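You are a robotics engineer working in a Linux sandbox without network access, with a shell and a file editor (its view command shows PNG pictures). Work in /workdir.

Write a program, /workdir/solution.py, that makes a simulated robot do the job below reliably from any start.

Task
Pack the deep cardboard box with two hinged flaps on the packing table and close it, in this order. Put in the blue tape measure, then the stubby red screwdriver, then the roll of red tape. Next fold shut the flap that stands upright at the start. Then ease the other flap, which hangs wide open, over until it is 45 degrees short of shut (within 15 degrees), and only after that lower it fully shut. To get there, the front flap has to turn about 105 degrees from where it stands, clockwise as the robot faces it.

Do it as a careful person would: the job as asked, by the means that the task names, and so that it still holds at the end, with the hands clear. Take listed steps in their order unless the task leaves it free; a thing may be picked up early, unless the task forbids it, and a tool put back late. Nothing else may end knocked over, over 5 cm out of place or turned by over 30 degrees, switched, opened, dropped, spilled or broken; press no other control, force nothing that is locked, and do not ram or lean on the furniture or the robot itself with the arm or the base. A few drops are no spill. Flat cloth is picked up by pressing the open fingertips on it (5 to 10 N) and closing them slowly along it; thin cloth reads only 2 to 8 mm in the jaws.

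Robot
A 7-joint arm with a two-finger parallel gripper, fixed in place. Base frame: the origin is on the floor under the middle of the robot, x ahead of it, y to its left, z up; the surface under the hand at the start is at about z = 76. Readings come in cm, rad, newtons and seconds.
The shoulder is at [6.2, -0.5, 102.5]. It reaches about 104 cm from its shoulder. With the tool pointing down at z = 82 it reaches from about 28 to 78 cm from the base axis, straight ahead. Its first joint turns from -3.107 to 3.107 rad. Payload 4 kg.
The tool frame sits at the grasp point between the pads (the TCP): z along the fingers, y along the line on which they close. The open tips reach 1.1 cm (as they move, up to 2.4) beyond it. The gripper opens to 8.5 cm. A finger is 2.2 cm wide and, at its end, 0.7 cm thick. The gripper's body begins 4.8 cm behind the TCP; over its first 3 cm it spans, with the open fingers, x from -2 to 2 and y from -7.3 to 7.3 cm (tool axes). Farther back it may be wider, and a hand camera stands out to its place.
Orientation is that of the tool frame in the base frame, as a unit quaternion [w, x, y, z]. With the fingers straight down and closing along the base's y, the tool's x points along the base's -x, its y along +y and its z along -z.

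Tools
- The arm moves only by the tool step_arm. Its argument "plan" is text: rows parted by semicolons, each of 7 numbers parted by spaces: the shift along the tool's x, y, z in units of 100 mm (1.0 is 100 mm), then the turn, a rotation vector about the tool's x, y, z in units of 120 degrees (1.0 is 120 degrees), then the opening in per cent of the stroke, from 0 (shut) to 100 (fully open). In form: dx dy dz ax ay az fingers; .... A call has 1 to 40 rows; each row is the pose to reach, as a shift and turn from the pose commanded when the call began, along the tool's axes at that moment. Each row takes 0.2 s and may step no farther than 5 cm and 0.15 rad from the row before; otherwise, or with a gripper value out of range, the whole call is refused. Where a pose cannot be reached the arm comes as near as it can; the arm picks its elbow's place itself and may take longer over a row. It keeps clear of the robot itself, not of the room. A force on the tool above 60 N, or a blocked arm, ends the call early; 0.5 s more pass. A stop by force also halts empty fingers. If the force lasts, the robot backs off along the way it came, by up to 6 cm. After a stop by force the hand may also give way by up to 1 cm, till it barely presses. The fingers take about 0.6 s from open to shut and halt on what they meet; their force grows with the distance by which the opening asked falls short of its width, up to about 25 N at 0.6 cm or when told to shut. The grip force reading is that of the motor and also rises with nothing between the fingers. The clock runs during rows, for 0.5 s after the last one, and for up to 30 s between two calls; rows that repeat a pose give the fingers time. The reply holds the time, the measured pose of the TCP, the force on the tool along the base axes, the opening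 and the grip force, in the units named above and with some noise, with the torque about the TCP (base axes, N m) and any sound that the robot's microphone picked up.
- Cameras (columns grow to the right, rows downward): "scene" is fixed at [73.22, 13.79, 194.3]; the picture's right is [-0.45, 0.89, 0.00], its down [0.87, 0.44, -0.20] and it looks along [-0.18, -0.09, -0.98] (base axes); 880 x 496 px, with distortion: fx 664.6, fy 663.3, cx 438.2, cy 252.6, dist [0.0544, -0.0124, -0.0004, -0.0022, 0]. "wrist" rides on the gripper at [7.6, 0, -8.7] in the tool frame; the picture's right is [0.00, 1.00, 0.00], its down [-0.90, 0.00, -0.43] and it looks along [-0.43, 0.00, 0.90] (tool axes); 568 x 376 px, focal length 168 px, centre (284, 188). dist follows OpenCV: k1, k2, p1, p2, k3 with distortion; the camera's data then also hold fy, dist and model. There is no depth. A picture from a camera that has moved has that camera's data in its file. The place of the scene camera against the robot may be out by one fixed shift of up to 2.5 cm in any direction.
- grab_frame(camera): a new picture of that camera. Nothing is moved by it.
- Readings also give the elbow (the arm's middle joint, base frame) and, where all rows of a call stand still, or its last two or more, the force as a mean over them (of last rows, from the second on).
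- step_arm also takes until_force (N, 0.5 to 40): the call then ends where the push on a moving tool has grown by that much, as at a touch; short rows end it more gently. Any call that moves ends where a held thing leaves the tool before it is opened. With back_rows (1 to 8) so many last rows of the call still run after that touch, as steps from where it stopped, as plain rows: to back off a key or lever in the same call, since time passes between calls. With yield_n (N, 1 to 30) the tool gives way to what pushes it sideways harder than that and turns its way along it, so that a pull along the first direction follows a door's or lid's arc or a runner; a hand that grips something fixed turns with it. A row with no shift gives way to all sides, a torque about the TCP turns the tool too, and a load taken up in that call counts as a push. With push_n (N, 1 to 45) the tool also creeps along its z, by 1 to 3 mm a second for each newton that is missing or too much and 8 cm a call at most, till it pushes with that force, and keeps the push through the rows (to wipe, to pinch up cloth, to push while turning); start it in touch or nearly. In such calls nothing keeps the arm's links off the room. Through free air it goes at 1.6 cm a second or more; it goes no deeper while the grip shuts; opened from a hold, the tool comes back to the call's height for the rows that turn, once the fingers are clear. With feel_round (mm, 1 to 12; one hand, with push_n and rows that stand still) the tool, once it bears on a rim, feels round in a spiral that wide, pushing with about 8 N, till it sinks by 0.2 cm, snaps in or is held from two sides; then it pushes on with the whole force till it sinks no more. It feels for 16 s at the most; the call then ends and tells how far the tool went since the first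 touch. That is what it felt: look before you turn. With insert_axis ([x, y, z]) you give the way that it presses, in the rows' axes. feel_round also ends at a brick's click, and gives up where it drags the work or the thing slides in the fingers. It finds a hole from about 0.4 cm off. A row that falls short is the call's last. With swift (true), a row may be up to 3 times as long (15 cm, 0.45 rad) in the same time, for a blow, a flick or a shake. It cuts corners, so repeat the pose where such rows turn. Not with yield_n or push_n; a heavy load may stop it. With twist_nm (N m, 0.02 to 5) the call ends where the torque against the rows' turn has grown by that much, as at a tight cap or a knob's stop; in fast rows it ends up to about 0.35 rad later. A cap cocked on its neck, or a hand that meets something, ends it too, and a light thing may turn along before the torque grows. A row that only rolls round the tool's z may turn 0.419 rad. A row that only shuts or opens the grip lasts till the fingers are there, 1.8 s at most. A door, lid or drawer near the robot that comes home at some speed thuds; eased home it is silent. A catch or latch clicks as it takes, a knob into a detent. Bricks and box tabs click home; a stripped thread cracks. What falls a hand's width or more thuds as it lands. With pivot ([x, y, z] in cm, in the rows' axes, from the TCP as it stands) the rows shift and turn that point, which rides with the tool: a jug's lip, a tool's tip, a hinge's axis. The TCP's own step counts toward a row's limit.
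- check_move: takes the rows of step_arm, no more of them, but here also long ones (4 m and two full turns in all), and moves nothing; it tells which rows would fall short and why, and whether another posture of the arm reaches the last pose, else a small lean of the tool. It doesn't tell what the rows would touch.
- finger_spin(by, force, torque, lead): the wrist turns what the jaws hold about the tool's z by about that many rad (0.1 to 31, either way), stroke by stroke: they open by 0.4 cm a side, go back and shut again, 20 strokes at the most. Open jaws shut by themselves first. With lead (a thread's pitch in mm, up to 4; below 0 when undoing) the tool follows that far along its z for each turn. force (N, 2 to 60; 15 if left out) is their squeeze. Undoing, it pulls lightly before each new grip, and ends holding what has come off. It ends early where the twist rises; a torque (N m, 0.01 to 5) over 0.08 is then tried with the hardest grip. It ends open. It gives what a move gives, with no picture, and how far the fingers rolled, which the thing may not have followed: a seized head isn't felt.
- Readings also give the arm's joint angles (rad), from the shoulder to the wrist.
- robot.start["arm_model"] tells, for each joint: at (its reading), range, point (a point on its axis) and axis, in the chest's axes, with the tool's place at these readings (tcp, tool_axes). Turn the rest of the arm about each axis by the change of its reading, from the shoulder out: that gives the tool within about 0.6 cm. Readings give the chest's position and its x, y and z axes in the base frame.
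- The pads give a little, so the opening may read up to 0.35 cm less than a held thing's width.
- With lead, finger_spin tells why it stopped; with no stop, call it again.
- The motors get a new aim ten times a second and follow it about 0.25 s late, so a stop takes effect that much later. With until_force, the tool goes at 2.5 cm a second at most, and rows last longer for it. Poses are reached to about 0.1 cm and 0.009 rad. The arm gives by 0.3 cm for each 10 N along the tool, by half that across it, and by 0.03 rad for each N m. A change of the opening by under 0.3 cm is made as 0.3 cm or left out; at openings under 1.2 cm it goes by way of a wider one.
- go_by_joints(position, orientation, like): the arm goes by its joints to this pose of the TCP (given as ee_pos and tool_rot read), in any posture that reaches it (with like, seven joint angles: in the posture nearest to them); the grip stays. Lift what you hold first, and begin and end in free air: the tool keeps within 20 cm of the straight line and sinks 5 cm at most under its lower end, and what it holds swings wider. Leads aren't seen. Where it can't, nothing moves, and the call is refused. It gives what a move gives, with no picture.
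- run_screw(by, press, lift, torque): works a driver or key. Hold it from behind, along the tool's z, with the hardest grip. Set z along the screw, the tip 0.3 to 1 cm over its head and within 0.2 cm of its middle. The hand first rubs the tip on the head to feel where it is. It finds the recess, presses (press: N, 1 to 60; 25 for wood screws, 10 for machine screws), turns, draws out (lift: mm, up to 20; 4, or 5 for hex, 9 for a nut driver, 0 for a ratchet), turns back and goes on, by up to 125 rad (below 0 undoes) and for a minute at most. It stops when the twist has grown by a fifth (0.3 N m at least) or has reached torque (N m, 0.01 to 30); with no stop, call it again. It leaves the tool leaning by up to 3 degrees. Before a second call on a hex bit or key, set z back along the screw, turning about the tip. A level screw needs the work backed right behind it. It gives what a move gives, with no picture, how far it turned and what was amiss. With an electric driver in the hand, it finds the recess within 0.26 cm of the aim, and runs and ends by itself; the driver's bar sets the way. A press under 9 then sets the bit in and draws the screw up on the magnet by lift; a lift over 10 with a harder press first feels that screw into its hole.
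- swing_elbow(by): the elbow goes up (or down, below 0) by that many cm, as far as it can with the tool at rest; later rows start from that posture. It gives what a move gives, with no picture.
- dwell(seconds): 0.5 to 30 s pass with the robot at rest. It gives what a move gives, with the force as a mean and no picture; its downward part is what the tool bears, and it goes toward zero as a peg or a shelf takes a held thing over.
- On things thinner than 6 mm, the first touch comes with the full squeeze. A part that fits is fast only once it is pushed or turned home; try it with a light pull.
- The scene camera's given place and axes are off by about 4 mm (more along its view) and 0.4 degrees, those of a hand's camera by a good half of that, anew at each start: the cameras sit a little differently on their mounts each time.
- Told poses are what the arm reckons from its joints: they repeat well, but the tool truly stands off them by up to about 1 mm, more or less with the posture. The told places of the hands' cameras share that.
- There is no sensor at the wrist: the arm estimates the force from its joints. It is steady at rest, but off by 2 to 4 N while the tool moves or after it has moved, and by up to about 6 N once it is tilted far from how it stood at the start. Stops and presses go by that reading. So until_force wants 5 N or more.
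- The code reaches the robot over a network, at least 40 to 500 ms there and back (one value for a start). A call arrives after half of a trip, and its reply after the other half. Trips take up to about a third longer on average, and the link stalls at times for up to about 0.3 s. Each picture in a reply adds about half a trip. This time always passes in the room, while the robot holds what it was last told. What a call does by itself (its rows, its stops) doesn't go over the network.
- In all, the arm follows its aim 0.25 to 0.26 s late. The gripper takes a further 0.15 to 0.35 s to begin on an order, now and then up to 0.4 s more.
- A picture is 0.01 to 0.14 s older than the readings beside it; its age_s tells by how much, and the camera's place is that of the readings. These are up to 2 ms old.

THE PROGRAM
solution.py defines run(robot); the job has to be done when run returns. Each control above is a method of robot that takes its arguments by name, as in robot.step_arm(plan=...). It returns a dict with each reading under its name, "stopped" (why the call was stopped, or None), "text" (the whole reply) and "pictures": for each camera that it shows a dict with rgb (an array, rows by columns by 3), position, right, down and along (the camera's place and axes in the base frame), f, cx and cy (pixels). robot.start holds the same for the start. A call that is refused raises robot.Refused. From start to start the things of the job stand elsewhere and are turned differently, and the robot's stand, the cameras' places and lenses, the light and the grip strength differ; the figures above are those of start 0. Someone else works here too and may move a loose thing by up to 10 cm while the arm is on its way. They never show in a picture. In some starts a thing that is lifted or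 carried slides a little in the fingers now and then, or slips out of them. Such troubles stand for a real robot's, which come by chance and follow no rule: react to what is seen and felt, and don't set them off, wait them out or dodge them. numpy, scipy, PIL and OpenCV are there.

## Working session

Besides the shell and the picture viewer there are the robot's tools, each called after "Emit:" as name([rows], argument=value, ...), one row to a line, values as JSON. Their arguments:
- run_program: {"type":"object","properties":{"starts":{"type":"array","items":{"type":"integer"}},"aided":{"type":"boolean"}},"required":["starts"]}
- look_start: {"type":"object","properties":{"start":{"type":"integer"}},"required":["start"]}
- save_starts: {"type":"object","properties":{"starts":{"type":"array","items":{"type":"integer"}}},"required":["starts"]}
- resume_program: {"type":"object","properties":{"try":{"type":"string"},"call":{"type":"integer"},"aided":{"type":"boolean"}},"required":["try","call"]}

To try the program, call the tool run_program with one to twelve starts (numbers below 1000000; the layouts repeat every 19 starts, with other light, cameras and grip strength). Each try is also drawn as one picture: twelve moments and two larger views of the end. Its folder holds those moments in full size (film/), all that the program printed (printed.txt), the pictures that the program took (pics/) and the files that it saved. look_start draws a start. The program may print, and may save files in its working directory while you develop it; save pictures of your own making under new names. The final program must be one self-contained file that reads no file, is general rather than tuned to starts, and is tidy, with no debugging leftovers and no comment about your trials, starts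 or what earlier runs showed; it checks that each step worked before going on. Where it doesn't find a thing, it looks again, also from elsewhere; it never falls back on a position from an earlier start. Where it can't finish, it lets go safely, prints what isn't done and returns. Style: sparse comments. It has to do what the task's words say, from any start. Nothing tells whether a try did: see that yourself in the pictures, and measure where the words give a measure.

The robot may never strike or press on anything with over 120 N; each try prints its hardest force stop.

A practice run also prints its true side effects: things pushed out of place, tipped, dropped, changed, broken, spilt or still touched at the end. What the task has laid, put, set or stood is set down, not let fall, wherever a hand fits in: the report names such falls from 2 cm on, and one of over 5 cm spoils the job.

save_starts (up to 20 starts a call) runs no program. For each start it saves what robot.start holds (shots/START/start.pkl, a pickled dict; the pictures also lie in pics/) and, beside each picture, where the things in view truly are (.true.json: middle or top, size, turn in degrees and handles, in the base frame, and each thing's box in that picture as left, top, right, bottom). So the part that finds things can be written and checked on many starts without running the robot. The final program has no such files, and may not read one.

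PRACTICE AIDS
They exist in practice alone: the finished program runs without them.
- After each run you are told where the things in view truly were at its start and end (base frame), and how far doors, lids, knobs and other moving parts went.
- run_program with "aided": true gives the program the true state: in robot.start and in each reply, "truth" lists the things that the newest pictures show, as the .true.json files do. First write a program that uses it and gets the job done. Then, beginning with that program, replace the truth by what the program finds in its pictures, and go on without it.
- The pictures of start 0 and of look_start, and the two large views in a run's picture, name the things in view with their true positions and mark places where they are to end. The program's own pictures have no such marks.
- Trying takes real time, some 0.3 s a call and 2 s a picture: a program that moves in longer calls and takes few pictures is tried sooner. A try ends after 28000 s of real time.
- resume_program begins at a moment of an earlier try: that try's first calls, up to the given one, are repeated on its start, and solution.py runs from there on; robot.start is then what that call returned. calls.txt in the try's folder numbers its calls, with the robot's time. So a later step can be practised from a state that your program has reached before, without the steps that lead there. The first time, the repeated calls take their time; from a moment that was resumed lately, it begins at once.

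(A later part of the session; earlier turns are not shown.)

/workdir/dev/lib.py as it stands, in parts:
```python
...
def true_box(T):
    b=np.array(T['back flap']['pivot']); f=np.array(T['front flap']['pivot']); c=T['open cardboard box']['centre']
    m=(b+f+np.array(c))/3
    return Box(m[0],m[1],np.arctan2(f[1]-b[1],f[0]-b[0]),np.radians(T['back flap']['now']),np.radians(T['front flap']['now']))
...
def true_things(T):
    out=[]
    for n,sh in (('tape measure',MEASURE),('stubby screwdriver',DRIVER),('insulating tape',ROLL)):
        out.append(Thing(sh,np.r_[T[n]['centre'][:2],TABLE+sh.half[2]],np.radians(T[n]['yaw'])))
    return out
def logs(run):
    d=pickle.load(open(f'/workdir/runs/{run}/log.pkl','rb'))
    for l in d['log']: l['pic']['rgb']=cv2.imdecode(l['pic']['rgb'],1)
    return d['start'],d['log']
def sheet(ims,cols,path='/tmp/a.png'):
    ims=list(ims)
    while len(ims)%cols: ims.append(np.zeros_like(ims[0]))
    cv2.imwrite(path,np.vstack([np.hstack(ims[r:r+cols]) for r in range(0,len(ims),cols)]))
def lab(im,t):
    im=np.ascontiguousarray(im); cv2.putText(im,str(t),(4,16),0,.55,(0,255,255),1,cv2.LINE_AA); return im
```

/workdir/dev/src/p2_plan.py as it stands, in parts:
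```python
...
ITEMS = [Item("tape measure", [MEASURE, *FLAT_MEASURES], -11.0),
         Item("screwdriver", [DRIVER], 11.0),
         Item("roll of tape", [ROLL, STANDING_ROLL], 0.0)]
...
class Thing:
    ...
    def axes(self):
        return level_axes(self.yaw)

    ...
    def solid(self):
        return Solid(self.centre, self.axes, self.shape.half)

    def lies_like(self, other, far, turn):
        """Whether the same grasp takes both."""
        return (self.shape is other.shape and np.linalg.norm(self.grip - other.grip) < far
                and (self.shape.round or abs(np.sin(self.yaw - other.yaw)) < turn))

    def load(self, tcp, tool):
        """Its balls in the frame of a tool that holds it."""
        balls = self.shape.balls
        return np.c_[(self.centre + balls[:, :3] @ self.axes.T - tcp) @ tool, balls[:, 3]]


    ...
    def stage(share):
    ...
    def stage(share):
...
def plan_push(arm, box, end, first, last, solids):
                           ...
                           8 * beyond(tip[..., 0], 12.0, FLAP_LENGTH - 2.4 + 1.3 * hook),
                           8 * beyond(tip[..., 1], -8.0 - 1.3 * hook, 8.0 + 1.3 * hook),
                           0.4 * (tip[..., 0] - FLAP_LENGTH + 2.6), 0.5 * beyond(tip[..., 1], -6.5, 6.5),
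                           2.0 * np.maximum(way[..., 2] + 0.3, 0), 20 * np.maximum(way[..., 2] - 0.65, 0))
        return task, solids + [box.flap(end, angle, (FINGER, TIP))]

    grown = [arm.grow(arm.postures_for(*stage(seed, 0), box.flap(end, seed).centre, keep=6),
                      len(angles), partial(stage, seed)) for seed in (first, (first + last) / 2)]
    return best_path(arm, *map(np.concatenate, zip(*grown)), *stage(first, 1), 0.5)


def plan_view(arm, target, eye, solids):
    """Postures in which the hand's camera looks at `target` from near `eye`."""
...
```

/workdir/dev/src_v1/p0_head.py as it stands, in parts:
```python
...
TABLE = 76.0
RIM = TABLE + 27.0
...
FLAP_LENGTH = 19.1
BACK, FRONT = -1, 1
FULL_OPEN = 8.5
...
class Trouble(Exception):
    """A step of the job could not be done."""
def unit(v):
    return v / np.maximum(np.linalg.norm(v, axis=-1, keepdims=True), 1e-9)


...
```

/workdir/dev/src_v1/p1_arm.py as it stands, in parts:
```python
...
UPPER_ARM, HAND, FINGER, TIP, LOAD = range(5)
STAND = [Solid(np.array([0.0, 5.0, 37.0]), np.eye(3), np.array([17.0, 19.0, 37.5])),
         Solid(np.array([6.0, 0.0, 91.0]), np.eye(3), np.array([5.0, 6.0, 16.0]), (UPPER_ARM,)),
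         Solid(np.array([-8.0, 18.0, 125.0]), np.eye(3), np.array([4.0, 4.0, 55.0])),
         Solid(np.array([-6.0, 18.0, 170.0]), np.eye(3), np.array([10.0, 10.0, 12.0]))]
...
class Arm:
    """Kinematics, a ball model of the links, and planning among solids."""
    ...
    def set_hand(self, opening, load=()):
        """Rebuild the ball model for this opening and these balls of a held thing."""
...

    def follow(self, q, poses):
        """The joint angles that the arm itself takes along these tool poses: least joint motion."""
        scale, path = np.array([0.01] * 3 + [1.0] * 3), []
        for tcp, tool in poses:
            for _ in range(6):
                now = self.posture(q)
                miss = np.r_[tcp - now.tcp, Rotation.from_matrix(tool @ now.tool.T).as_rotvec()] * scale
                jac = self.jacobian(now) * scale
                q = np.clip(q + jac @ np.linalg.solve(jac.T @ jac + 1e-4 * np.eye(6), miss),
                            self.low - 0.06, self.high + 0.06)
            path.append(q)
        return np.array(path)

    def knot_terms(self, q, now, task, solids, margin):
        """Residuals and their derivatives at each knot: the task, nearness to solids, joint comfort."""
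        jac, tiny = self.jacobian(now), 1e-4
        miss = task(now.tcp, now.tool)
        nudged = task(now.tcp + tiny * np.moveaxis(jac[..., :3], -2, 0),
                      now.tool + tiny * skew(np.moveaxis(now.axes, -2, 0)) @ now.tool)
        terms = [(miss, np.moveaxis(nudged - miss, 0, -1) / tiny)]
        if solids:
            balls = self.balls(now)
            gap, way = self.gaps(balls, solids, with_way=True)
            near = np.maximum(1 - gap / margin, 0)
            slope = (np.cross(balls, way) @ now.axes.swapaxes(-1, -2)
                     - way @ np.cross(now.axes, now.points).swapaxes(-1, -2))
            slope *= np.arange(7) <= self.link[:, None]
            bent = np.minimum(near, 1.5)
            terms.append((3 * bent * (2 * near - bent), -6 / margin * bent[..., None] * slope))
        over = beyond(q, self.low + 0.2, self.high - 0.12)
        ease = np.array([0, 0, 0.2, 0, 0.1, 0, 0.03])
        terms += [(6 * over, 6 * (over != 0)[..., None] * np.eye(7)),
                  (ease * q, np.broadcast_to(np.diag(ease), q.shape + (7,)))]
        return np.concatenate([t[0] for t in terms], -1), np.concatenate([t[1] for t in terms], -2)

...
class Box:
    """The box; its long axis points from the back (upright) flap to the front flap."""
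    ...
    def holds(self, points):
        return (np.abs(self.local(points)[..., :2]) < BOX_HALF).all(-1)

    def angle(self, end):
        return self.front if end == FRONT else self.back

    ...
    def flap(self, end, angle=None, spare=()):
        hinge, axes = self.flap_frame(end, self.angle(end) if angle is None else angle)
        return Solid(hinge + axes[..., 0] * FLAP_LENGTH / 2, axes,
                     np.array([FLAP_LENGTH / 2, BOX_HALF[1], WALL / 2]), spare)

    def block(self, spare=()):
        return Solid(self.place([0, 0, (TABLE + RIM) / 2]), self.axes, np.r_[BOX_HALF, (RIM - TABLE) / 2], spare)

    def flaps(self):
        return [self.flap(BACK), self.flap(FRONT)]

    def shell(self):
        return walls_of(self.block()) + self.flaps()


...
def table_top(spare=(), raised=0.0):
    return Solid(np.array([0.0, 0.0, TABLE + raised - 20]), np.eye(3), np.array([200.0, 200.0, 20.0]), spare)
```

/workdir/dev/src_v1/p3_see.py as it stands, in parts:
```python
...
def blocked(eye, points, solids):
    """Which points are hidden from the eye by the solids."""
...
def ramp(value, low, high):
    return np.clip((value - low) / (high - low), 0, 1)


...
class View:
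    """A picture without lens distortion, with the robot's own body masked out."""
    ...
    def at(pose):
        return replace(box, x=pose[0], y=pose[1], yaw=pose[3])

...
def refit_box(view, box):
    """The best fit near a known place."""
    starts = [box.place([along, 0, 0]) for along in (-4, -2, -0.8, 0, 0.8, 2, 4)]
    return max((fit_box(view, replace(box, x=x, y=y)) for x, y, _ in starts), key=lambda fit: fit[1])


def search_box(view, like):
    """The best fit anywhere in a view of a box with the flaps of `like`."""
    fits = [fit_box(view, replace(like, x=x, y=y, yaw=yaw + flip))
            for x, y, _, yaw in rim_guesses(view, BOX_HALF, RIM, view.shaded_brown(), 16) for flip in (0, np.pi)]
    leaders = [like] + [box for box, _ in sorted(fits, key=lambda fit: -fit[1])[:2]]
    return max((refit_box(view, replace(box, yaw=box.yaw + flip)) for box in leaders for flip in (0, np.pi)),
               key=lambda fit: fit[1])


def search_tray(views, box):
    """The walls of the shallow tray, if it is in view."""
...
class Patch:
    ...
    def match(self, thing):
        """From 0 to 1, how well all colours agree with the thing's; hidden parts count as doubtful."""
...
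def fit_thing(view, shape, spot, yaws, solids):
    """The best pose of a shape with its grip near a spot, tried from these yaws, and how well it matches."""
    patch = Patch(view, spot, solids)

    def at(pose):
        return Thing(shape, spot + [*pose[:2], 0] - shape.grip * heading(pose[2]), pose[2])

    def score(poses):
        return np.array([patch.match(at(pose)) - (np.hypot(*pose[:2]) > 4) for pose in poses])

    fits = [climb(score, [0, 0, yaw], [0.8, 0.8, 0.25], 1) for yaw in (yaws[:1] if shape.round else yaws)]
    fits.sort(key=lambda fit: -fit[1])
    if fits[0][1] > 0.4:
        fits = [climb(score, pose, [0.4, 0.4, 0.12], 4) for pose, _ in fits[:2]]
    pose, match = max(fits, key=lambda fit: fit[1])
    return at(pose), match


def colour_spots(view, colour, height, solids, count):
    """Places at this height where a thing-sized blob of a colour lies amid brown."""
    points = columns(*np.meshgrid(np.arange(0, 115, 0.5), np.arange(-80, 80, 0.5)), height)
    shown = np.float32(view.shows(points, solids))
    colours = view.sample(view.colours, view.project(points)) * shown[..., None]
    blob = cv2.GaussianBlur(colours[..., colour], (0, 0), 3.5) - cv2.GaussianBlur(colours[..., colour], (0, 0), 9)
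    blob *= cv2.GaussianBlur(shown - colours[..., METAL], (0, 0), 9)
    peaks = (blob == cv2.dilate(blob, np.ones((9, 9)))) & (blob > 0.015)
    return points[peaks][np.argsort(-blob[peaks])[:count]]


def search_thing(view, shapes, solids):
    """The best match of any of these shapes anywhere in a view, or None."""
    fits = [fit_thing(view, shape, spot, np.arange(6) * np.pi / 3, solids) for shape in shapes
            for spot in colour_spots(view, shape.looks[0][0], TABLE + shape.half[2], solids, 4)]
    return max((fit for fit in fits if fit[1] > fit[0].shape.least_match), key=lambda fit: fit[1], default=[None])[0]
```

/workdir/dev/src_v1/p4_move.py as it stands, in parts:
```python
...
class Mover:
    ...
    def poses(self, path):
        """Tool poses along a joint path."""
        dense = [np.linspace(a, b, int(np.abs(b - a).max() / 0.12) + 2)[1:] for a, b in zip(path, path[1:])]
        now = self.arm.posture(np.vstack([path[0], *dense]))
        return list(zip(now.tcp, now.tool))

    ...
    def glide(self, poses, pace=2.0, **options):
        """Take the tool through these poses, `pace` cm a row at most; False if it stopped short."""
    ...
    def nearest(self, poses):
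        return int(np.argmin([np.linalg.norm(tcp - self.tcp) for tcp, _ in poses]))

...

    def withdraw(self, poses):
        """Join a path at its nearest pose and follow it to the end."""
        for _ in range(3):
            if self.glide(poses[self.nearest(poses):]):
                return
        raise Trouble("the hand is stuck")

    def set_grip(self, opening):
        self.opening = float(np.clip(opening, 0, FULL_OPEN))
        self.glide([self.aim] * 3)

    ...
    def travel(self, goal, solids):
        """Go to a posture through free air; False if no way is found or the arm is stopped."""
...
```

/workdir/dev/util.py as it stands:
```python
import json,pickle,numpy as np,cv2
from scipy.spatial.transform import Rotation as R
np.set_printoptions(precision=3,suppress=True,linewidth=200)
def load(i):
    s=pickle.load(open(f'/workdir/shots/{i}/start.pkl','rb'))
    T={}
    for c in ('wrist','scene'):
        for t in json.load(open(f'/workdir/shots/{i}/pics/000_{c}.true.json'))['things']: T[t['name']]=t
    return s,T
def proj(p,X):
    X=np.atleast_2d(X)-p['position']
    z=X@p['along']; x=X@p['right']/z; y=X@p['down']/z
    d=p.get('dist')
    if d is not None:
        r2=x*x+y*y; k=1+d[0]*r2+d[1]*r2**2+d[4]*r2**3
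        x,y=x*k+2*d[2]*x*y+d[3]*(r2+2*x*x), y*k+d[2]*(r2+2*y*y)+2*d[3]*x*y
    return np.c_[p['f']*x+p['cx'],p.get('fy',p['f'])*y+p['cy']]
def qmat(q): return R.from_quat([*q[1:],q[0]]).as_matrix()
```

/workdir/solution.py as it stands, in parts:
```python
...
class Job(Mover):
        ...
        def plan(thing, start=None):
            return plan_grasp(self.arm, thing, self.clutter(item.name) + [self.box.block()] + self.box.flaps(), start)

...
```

```bash
cd /workdir/dev; export OMP_NUM_THREADS=1; python - <<'E'
s=open('src/p2_plan.py').read()
s=s.replace('''    def load(self, tcp, tool):
        """Its balls in the frame of a tool that holds it."""
        balls = self.shape.balls
        return np.c_[(self.centre + balls[:, :3] @ self.axes.T - tcp) @ tool, balls[:, 3]]
''','''    def points(self):
        return self.centre + self.shape.balls[:, :3] @ self.axes.T

    def load(self, tcp, tool):
        """Its balls in the frame of a tool that holds it."""
        return np.c_[(self.points() - tcp) @ tool, self.shape.balls[:, 3]]

    def carried(self, old, new):
        """The thing after the tool that holds it has gone from one pose to another."""
        turn = new[1] @ old[1].T
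        x, y, _ = turn @ self.axes[:, 0]
        return Thing(self.shape, new[0] + turn @ (self.centre - old[0]), np.arctan2(y, x))

    def loosely(self):
        """The thing, to be pinched high up from any side: enough to slide it, not to carry it."""
        shape = replace(self.shape, round=True, opening=FULL_OPEN, width=6.0, leans=(0.35, 0.05),
                        tips=max(self.shape.tips, self.shape.half[2] + 0.3))
        return replace(self, shape=shape)
''')
s=s.replace("*stage(first, 1), 0.5)","*stage(first, 1), 0.3)")
open('src/p2_plan.py','w').write(s)

s=open('src/p3_see.py').read()
s=s.replace('''        return np.array([patch.match(at(pose)) - (np.hypot(*pose[:2]) > 4) for pose in poses])
''','''        return np.array([patch.match(at(pose)) - (np.hypot(*pose[:2]) > 4) for pose in poses])
''')
s=s.replace('''    pose, match = max(fits, key=lambda fit: fit[1])
    return at(pose), match
''','''    fits = [(at(pose), match) for pose, match in fits]
    fits = [(thing, match - 0.1 * blocked(thing.grip, thing.points(), solids).any()) for thing, match in fits]
    return max(fits, key=lambda fit: fit[1])
''')
s=s.replace("np.arange(0, 115, 0.5), np.arange(-80, 80, 0.5)","np.arange(-20, 115, 0.5), np.arange(-95, 95, 0.5)")
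open('src/p3_see.py','w').write(s)
E
grep -n "def set_down" -B45 -A45 src/p5_job.py | head -5
```

```text
90-    def approach(self, item, thing):
91-        """Bring the open fingers round a thing. Returns the way back out, or None, and the thing as last seen."""
92-        def plan(thing, start=None):
93-            return plan_grasp(self.arm, thing, self.clutter(item.name) + [self.box.block()] + self.box.flaps(), start)
94-
```

```bash
cd /workdir/dev; export OMP_NUM_THREADS=1; cat > t_in.py <<'E'
from lib import *
import sys,time
N={'measure':('tape measure',0),'screwdriver':('stubby screwdriver',1),'tape':('insulating tape',2)}
ims=[]
for run in sys.argv[1:]:
    st,L=logs(run); arm=Arm(st); o=run[4:]
    for l in L:
        if l['tag'].startswith('pack'):
            n,k=N[l['tag'][5:]]
            q=np.array(l['state']['joint angles']); arm.set_hand(l['state']['gripper_width'])
            v=View(l['pic'],arm,q,.3); box=true_box(l['truth']); th=true_things(l['truth'])[k]
            f,m=fit_thing(v,th.shape,th.grip,[th.yaw],box.shell()); s=search_thing(v,ITEMS[k].shapes,box.shell())
            o+=' | %s m%.2f %s fresh %s'%(n[:4],m,'found' if s else 'NONE ',n in l['fresh'])
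            if not s: ims.append(lab(l['pic']['rgb'][...,::-1].copy(),run+n))
    print(o)
sheet(ims[:9],3)
E
python t_in.py 010_start0 010_start5 010_start6 011_start2 011_start3 011_start4 011_start7 011_start8 011_start9 011_start10; grep -h "roll of tape s0" ../runs/011_start8/dev.txt | head; python - <<'E'
from lib import *
for r in ('011_start8','011_start9'):
    st,L=logs(r); print([(l['truth']['insulating tape']['centre'],l['truth']['insulating tape']['yaw']) for l in L if 'insulating tape' in l['fresh']])
E
```

```text
start0 | tape m0.71 found fresh True | stub m0.54 NONE  fresh True | insu m0.78 found fresh True
start5 | tape m0.87 found fresh True | stub m0.57 NONE  fresh True | insu m0.86 found fresh True
start6 | tape m0.54 NONE  fresh True | stub m0.73 found fresh True | insu m0.82 found fresh True
start2 | tape m0.88 found fresh True | stub m0.67 NONE  fresh True | insu m0.77 found fresh True
start3 | tape m0.86 found fresh True | stub m0.68 found fresh True | insu m0.78 found fresh True
start4 | tape m0.72 found fresh True | stub m0.68 found fresh True | insu m0.62 NONE  fresh True
start7 | tape m0.83 found fresh True | stub m0.69 found fresh True | insu m0.83 found fresh True
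start8 | tape m0.85 found fresh True | stub m0.67 found fresh True | insu m0.69 NONE  fresh True
start9 | tape m0.81 found fresh True | stub m0.67 found fresh True | insu m0.75 NONE  fresh True
start10 | tape m0.67 NONE  fresh True | stub m0.78 found fresh True | insu m0.83 found fresh True
spot roll of tape s0 m0.90 err 0.11 0deg true [59.2, -10.8, 76.9] tilt 0
spot roll of tape s0 m0.93 err 0.54 0deg true [59.2, -10.8, 76.9] tilt 0
spot roll of tape s0 m0.96 err 0.00 0deg true [59.2, -10.8, 76.9] tilt 0
spot roll of tape s0 m0.93 err 0.10 0deg true [66.9, -15.8, 76.9] tilt 0
spot roll of tape s0 m0.94 err 0.00 0deg true [66.9, -15.8, 76.9] tilt 0
spot roll of tape s0 m0.95 err 0.22 0deg true [66.9, -15.8, 76.9] tilt 0
spot roll of tape s0 m0.94 err 0.18 0deg true [66.9, -15.8, 76.9] tilt 0
[([59.2, -10.8, 76.9], 104.0), ([59.2, -10.8, 76.9], 104.0), ([59.2, -10.8, 76.9], 104.0), ([59.2, -10.8, 76.9], 104.0), ([59.2, -10.8, 76.9], 104.0), ([59.2, -10.8, 76.9], 104.0), ([59.2, -10.8, 76.9], 104.0), ([59.2, -10.8, 76.9], 104.0), ([59.2, -10.8, 76.9], 104.0), ([59.2, -10.8, 76.9], 104.0), ([59.2, -10.8, 76.9], 104.0), ([59.2, -10.8, 76.9], 104.0), ([59.2, -10.8, 76.9], 104.0), ([59.2, -10.8, 76.9], 104.0), ([59.2, -10.8, 76.9], 104.0), ([66.9, -15.8, 76.9], 103.0), ([66.9, -15.8, 76.9], 103.0), ([66.9, -15.8, 76.9], 103.0), ([66.9, -15.8, 76.9], 103.0), ([85.3, 5.8, 77.3], -90.0), ([85.3, 5.8, 77.3], -90.0), ([85.3, 5.8, 77.3], -90.0), ([85.3, 5.8, 77.3], -90.0), ([85.3, 5.8, 77.3], -90.0), ([85.3, 5.8, 77.3], -90.0), ([85.3, 5.8, 77.3], -90.0)]
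[([50.1, -11.2, 76.9], -24.0), ([50.1, -11.2, 76.9], -24.0), ([50.1, -11.2, 76.9], -24.0), ([50.1, -11.2, 76.9], -24.0), ([50.1, -11.2, 76.9], -24.0), ([50.1, -11.2, 76.9], -24.0), ([50.1, -11.2, 76.9], -24.0), ([50.1, -11.2, 76.9], -24.0), ([50.1, -11.2, 76.9], -24.0), ([56.3, -11.7, 76.9], -29.0), ([56.3, -11.7, 76.9], -29.0), ([56.3, -11.7, 76.9], -29.0), ([56.3, -11.7, 76.9], -29.0), ([80.9, -0.6, 77.3], 20.0), ([80.9, -0.6, 77.3], 20.0), ([80.9, -0.6, 77.3], 20.0), ([80.9, -0.6, 77.3], 20.0), ([80.9, -0.6, 77.3], 20.0), ([80.9, -0.6, 77.3], 20.0), ([80.9, -0.6, 77.3], 20.0)]
```

View /tmp/a.png

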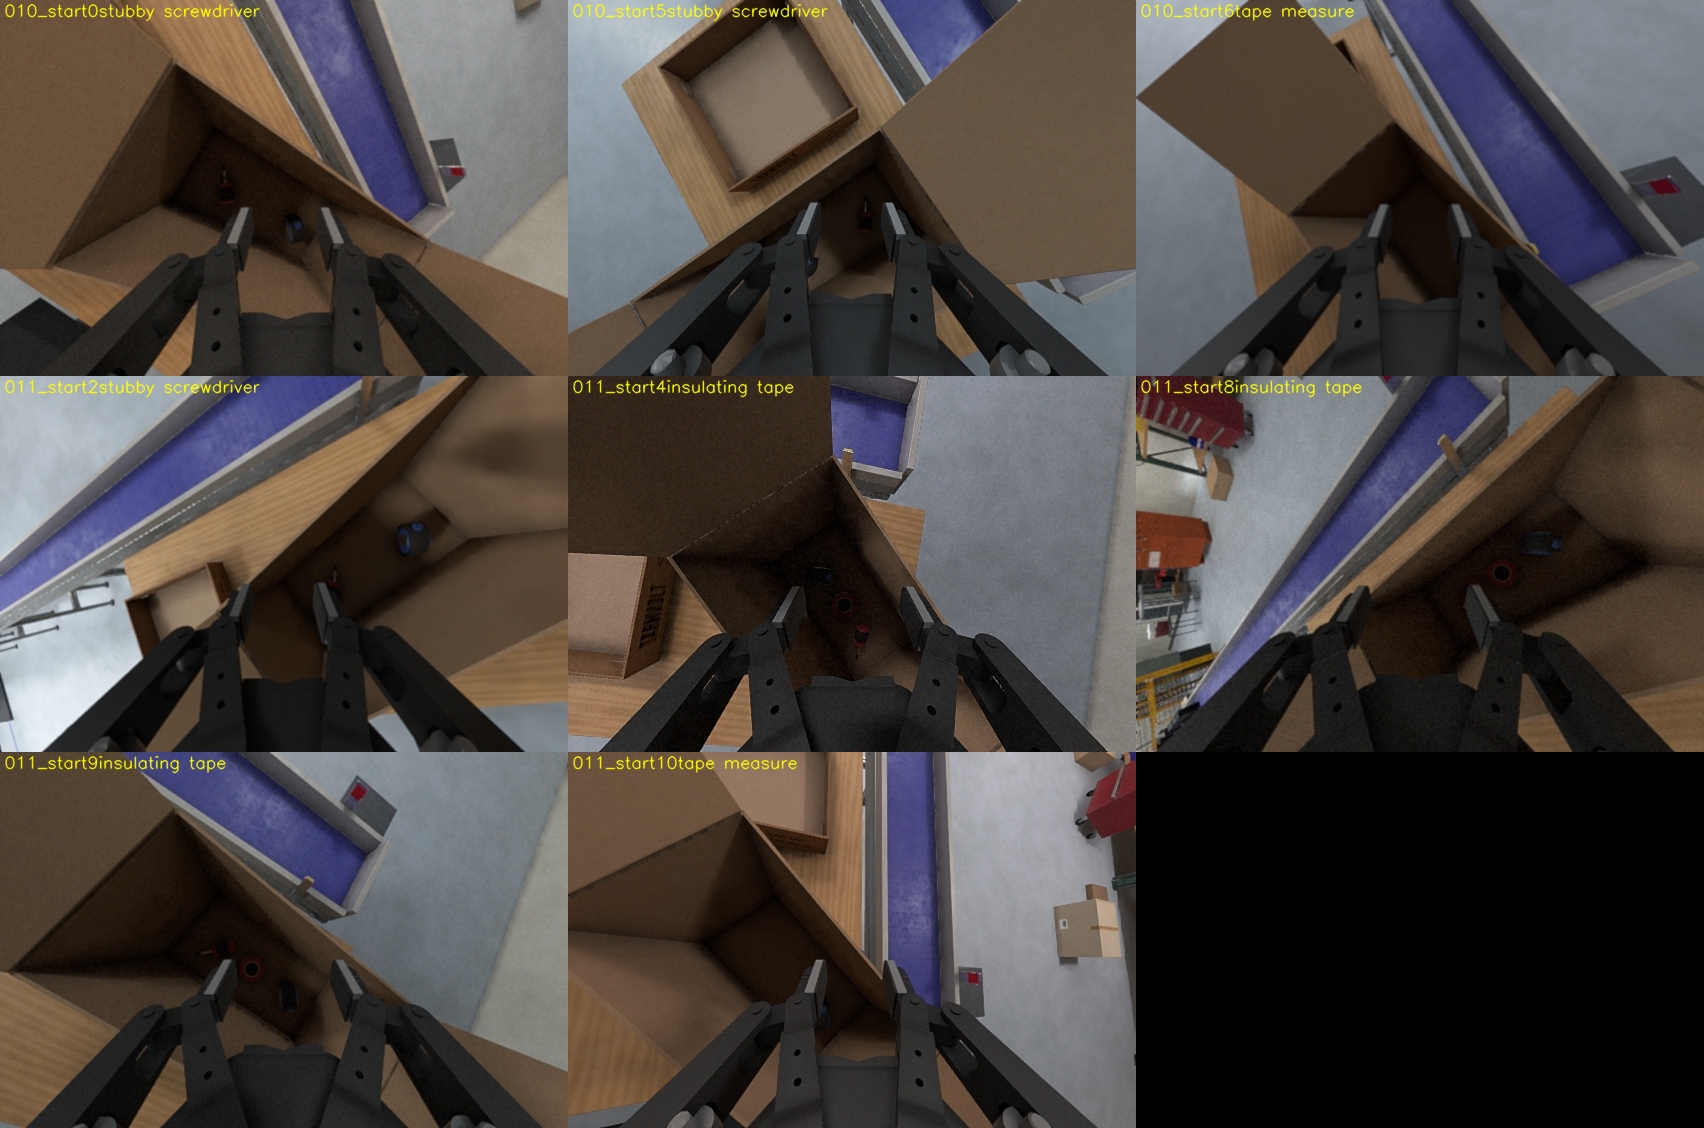

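```bash
cd /workdir/dev; export OMP_NUM_THREADS=1; cat t_thing2.py an2.py; cat > t_in2.py <<'E'
from lib import *
import lib,sys
def colours(self,off):
    rgb=np.exp(self.log)-8
    red, green, blue = np.moveaxis(self.log, -1, 0)
    hue, warmth = red - 2 * green + blue, red - blue
    brown = (self.free > 0) & (hue < 0.25)
    brown &= warmth > np.percentile(warmth[brown], 88) - 0.25
    if off:
        tint=np.median(rgb[brown],0)
        red, green, blue = np.moveaxis(np.log(np.maximum(rgb,0)+off*tint/tint.mean()), -1, 0)
        hue, warmth = red - 2 * green + blue, red - blue
    hue, warmth, light = (a - np.median(a[brown]) for a in (hue, warmth, green))
    reddish = ramp(hue, 0.12, 0.36) * ramp(warmth, -0.45, -0.25)
    plain = ramp(warmth, -0.14, -0.36) * (1 - reddish)
    return np.dstack([reddish, plain * ramp(light, 0.1, -0.45), ramp(warmth, -0.55, -0.8), plain])
res=[];ims=[]
for run in sys.argv[1:]:
    st,L=logs(run); arm=Arm(st); o=run[4:]
    for l in L:
        if l['tag'].startswith('pack'):
            k=['measure','screwdriver','tape'].index(l['tag'][5:])
            q=np.array(l['state']['joint angles']); arm.set_hand(l['state']['gripper_width'])
            box=true_box(l['truth']); th=true_things(l['truth'])[k]; r=[]
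            for off in (0,3,5,8):
                v=View(l['pic'],arm,q,.3); v.__dict__['colours']=colours(v,off)
                r.append(fit_thing(v,th.shape,th.grip,[th.yaw],box.shell())[1])
                if k==2 and off in(0,5) and len(ims)<12: ims.append(np.uint8(255*v.colours[...,[2,1,0]]))
            res.append(r); o+=' | '+str(np.round(r,2))
    print(o)
print(np.mean(res,0)); sheet(ims,4)
E
python t_in2.py 010_start0 010_start5 011_start4 011_start8 011_start9 010_start6 011_start2 011_start3 011_start7 011_start10
```

```text
from lib import *
import time,sys
N=('tape measure','stubby screwdriver','insulating tape')
for i in map(int,sys.argv[1:]):
    s,T=load(i); arm=Arm(s); tb=true_box(T); q=np.array(s['joint angles'])
    for cam in ('scene','wrist'):
        v=View(s['pictures'][cam],arm,q,2.5 if cam=='scene' else .3)
        if cam=='scene':
            b,st=search_box(v,tb); v.eye=v.eye+[tb.x-b.x,tb.y-b.y,0]
        so=tb.shell(); out=[]
        for k,t in enumerate(true_things(T)):
            fits=[fit_thing(v,sh,sp,np.arange(6)*np.pi/3,so) for sh in ITEMS[k].shapes for sp in colour_spots(v,sh.looks[0][0],TABLE+sh.half[2],so,4)]
            good=[f for f in fits if f[0].shape is t.shape and np.linalg.norm(f[0].centre-t.centre)<3]
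            same=[f for f in fits if f not in good and np.linalg.norm((f[0].centre-t.centre)[:2])<6]
            bad=[f for f in fits if f not in good+same]
            g=max(good,key=lambda f:f[1],default=None); P=Patch(v,t.centre,so); vis=P.shown[P.draw(t)<5].mean() if (t.centre-v.eye)@v.axes[2]>5 else 0
            bb=max(bad,key=lambda f:f[1],default=(None,0))
            print(i,cam,k,'%.2f'%vis,'%.2f'%(g[1] if g else 0),'%.2f'%max([f[1] for f in same],default=0),'%.2f'%bb[1],
              '%.2f %.1f'%((np.linalg.norm(g[0].centre-t.centre),np.degrees(np.angle(np.exp(1j*(g[0].yaw-t.yaw))))*(k<2)) if g else (0,0)), *((*bb[0].centre[:2].round(),ITEMS[k].shapes.index(bb[0].shape)) if bb[0] else (0,0,0)))
import numpy as np
np.set_printoptions(precision=2,suppress=True,linewidth=200)
R=[l.split() for f in('/tmp/o1','/tmp/o2') for l in open(f)]
for cam in('scene','wrist'):
  for k in '012':
    A=np.array([[float(x) for x in r[3:9]] for r in R if r[1]==cam and r[2]==k]); v=(A[:,0]>.9)
    print(cam,k,v.sum(),'good',np.percentile(np.maximum(A[v,1],A[v,2]),[0,5,50]),'bad',np.percentile(A[:,3],[50,95,100]),'err',np.percentile(A[v,4],[50,95,100]),'yaw',np.percentile(abs(A[v,5]),[50,90,100]))
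for r in R:
    vis,g,sm,b=map(float,r[3:7]); th=(.68,.66,.76)[int(r[2])]
    if r[1]=='scene' and (g<max(sm,b,th)+.02) or b>th-.03: print(*r)
start0 | [0.71 0.74 0.72 0.69] | [0.54 0.28 0.29 0.29] | [0.78 0.84 0.85 0.86]
start5 | [0.87 0.88 0.88 0.87] | [0.57 0.31 0.31 0.3 ] | [0.86 0.86 0.87 0.88]
start4 | [0.72 0.56 0.52 0.47] | [0.68 0.58 0.55 0.51] | [0.62 0.68 0.73 0.79]
start8 | [0.85 0.87 0.86 0.84] | [0.67 0.59 0.55 0.5 ] | [0.69 0.78 0.8  0.83]
start9 | [0.81 0.77 0.73 0.67] | [0.67 0.46 0.42 0.36] | [0.75 0.8  0.82 0.84]
start6 | [0.54 0.54 0.54 0.54] | [0.73 0.55 0.49 0.41] | [0.82 0.86 0.86 0.88]
start2 | [0.88 0.86 0.84 0.82] | [0.67 0.62 0.61 0.6 ] | [0.77 0.86 0.88 0.9 ]
start3 | [0.86 0.64 0.59 0.52] | [0.68 0.33 0.31 0.3 ] | [0.78 0.83 0.85 0.87]
start7 | [0.83 0.83 0.81 0.79] | [0.69 0.46 0.41 0.35] | [0.83 0.86 0.86 0.87]
start10 | [0.67 0.63 0.62 0.61] | [0.78 0.57 0.51 0.4 ] | [0.83 0.88 0.89 0.91]
[0.739 0.676 0.666 0.649]
```

```bash
cd /workdir/dev; export OMP_NUM_THREADS=1; python - <<'E'
s=open('src/p1_arm.py').read()
a=s.index("    def follow(self, q, poses):"); b=s.index("    def knot_terms(")
open('follow_snip.py','w').write(s[a:b])
s=s[:a]+s[b:]
s=s.replace('''    def angle(self, end):
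''','''    def lies_like(self, other, far, turn):
        return np.hypot(self.x - other.x, self.y - other.y) < far and np.cos(self.yaw - other.yaw) > np.cos(turn)

    def angle(self, end):
''')
open('src/p1_arm.py','w').write(s)

s=open('src/p3_see.py').read()
s=s.replace('''def search_box(view, like):
    """The best fit anywhere in a view of a box with the flaps of `like`."""''','''def search_box(view, like, trust=0.0):
    """The best fit anywhere in a view of a box with the flaps of `like`; `trust` favours fits close to it."""''')
s=s.replace('''for flip in (0, np.pi)),
               key=lambda fit: fit[1])''','''for flip in (0, np.pi)),
               key=lambda fit: fit[1] + trust * fit[0].lies_like(like, 11, 0.6))''')
s=s.replace("def colour_spots(view, colour, height, solids, count):","def colour_spots(view, colour, height, solids, within, count):")
s=s.replace("& (blob > 0.015)\n","& (blob > 0.015) & within(points)\n")
a=s.index("def search_thing(")
s=s[:a]+'''def search_thing(view, shapes, solids, within, slack=0.0):
    """The best match of any of these shapes at the places in a view that `within` accepts, or None."""
    fits = [fit_thing(view, shape, spot, np.arange(6) * np.pi / 3, solids) for shape in shapes
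            for spot in colour_spots(view, shape.looks[0][0], TABLE + shape.half[2], solids, within, 4)]
    fits = [(thing, match) for thing, match in fits if match > thing.shape.least_match - slack]
    return max(fits, key=lambda fit: fit[1])[0] if fits else None


'''
open('src/p3_see.py','w').write(s)

s=open('src/p4_move.py').read()
a=s.index("    def withdraw("); b=s.index("    def set_grip(")
s=s[:a]+'''    def follow(self, poses, goal=-1):
        """Join a path at its nearest pose and follow it, forth or back, to the pose with this index."""
        goal %= len(poses)
        for _ in range(3):
            here = self.nearest(poses)
            if self.glide(poses[here:goal + 1] or poses[goal:here + 1][::-1]):
                return
        raise Trouble("the hand is stuck")

'''+s[b:]
open('src/p4_move.py','w').write(s)
E
cat > src/p5_job.py <<'E'
# ---------------------------------------------------------------- the job

# The thing in the hand, the tool pose that took it, and the joint path that led out from there.
Hold = namedtuple("Hold", "thing pose path")


def first_plan(plan, *args):
    """The planners start from random postures, so a failure is worth a second and third go."""
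    return next((path for path in (plan(*args) for _ in range(3)) if path is not None), None)


class Job(Mover):
    SEARCH_SPOTS = [np.array([x, y, TABLE]) for x, y in ((45, 0), (40, 35), (40, -35), (70, 25), (70, -25),
                                                         (15, 55), (15, -55))]

    def __init__(self, robot):
        super().__init__(robot)
        self.box, self.tray = Box(60.0, 0.0, 0.0), []
        self.scene_shift = np.zeros(3)
        self.things = {}
        self.hold = None

    # Looking

    def look(self, camera="wrist"):
        picture = self.robot.grab_frame(camera=camera)["pictures"][camera]
        self.arm.set_hand(self.width, self.load)
        if camera == "scene":
            return View(picture, self.arm, self.q, 2.5, self.scene_shift)
        return View(picture, self.arm, self.q, 0.3)

    def clutter(self, but=None):
        return STAND + self.tray + [thing.solid() for name, thing in self.things.items() if name != but]

    def fixtures(self, but=None):
        return self.clutter(but) + [self.box.block(), *self.box.flaps()]

    def room(self):
        return self.fixtures() + [table_top(raised=8)]

    def hover(self, target, height, solids):
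        """Bring the hand's camera over a point."""
        eye = np.r_[target[:2] - 10 * unit(target[:2]), height]
        self.arm.set_hand(self.width, self.load)
        return any(self.travel(q, solids) for q in plan_view(self.arm, target, eye, solids))

    def find_box(self, box, strength=1.0, trust=0.1):
        """Measure the box from above, starting from a guess of that strength. Returns the view of it."""
        anywhere = STAND + [table_top((UPPER_ARM,), RIM + FLAP_LENGTH - TABLE)]
        spots = cycle(self.SEARCH_SPOTS)
        for _ in range(10):
            if strength < BOX_SHOWS:
                self.hover(next(spots), RIM + 45, anywhere)
                box, strength = max((search_box(self.look(camera), self.box, trust) for camera in ("scene", "wrist")),
                                    key=lambda fit: fit[1])
                continue
            self.box = box
            self.hover(box.place([0, 0, RIM]), RIM + 36, self.room() + [box.flap(FRONT, box.back)])
            view = self.look()
            box, strength = search_box(view, box, trust)
            if strength >= BOX_SHOWS and box.lies_like(self.box, 8, np.pi):
                self.box = box
                return view
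        raise Trouble("the box was not found")

    def survey(self):
        """Find the box, the tray and the things. The box also tells the scene camera's offset."""
        wrist = self.find_box(*search_box(self.look("scene"), self.box), trust=0.0)
        scene = self.look("scene")
        seen, strength = refit_box(scene, self.box)
        if strength >= BOX_SHOWS and seen.lies_like(self.box, 4.5, 0.2):
            self.scene_shift = np.array([self.box.x - seen.x, self.box.y - seen.y, 0])
            scene.eye = scene.eye + self.scene_shift
        self.tray = search_tray([scene, wrist], self.box)
        for item in ITEMS:
            self.spot(item, wrist)
            self.spot(item, scene)

    def spot(self, item, view):
        """Look for an item outside the box and remember where it lies."""
        thing = search_thing(view, item.shapes, self.box.shell() + self.tray, lambda at: ~self.box.holds(at))
        if thing:
            self.things[item.name] = thing
        return thing

    def spot_in_box(self, item):
        """The same inside the box, where it is dark and a poorer match has to do."""
        thing = search_thing(self.look(), item.shapes, self.box.shell(), self.box.holds, slack=0.15)
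        if thing:
            self.things[item.name] = thing
        return thing

    def locate(self, item):
        """Look for an item from here, then from over the places where it may be."""
        last = self.things.pop(item.name, None)
        places = ([last.centre] if last else []) + [self.box.place([0, 0, TABLE])] + self.SEARCH_SPOTS
        for place in [None] + places:
            if place is None or self.hover(place, RIM + 25, self.room()):
                thing = self.spot(item, self.look("scene")) or self.spot(item, self.look())
                if thing:
                    return thing
        return None

    # Packing

    def approach(self, item, thing, rounds=4):
        """Bring the open fingers round a thing and return it with the path back out, or return None."""
        path = None
        for _ in range(rounds):
            self.set_grip(thing.shape.opening)
            path = first_plan(plan_grasp, self.arm, thing, self.fixtures(item.name))
E
echo
```

```text
(no output)
```

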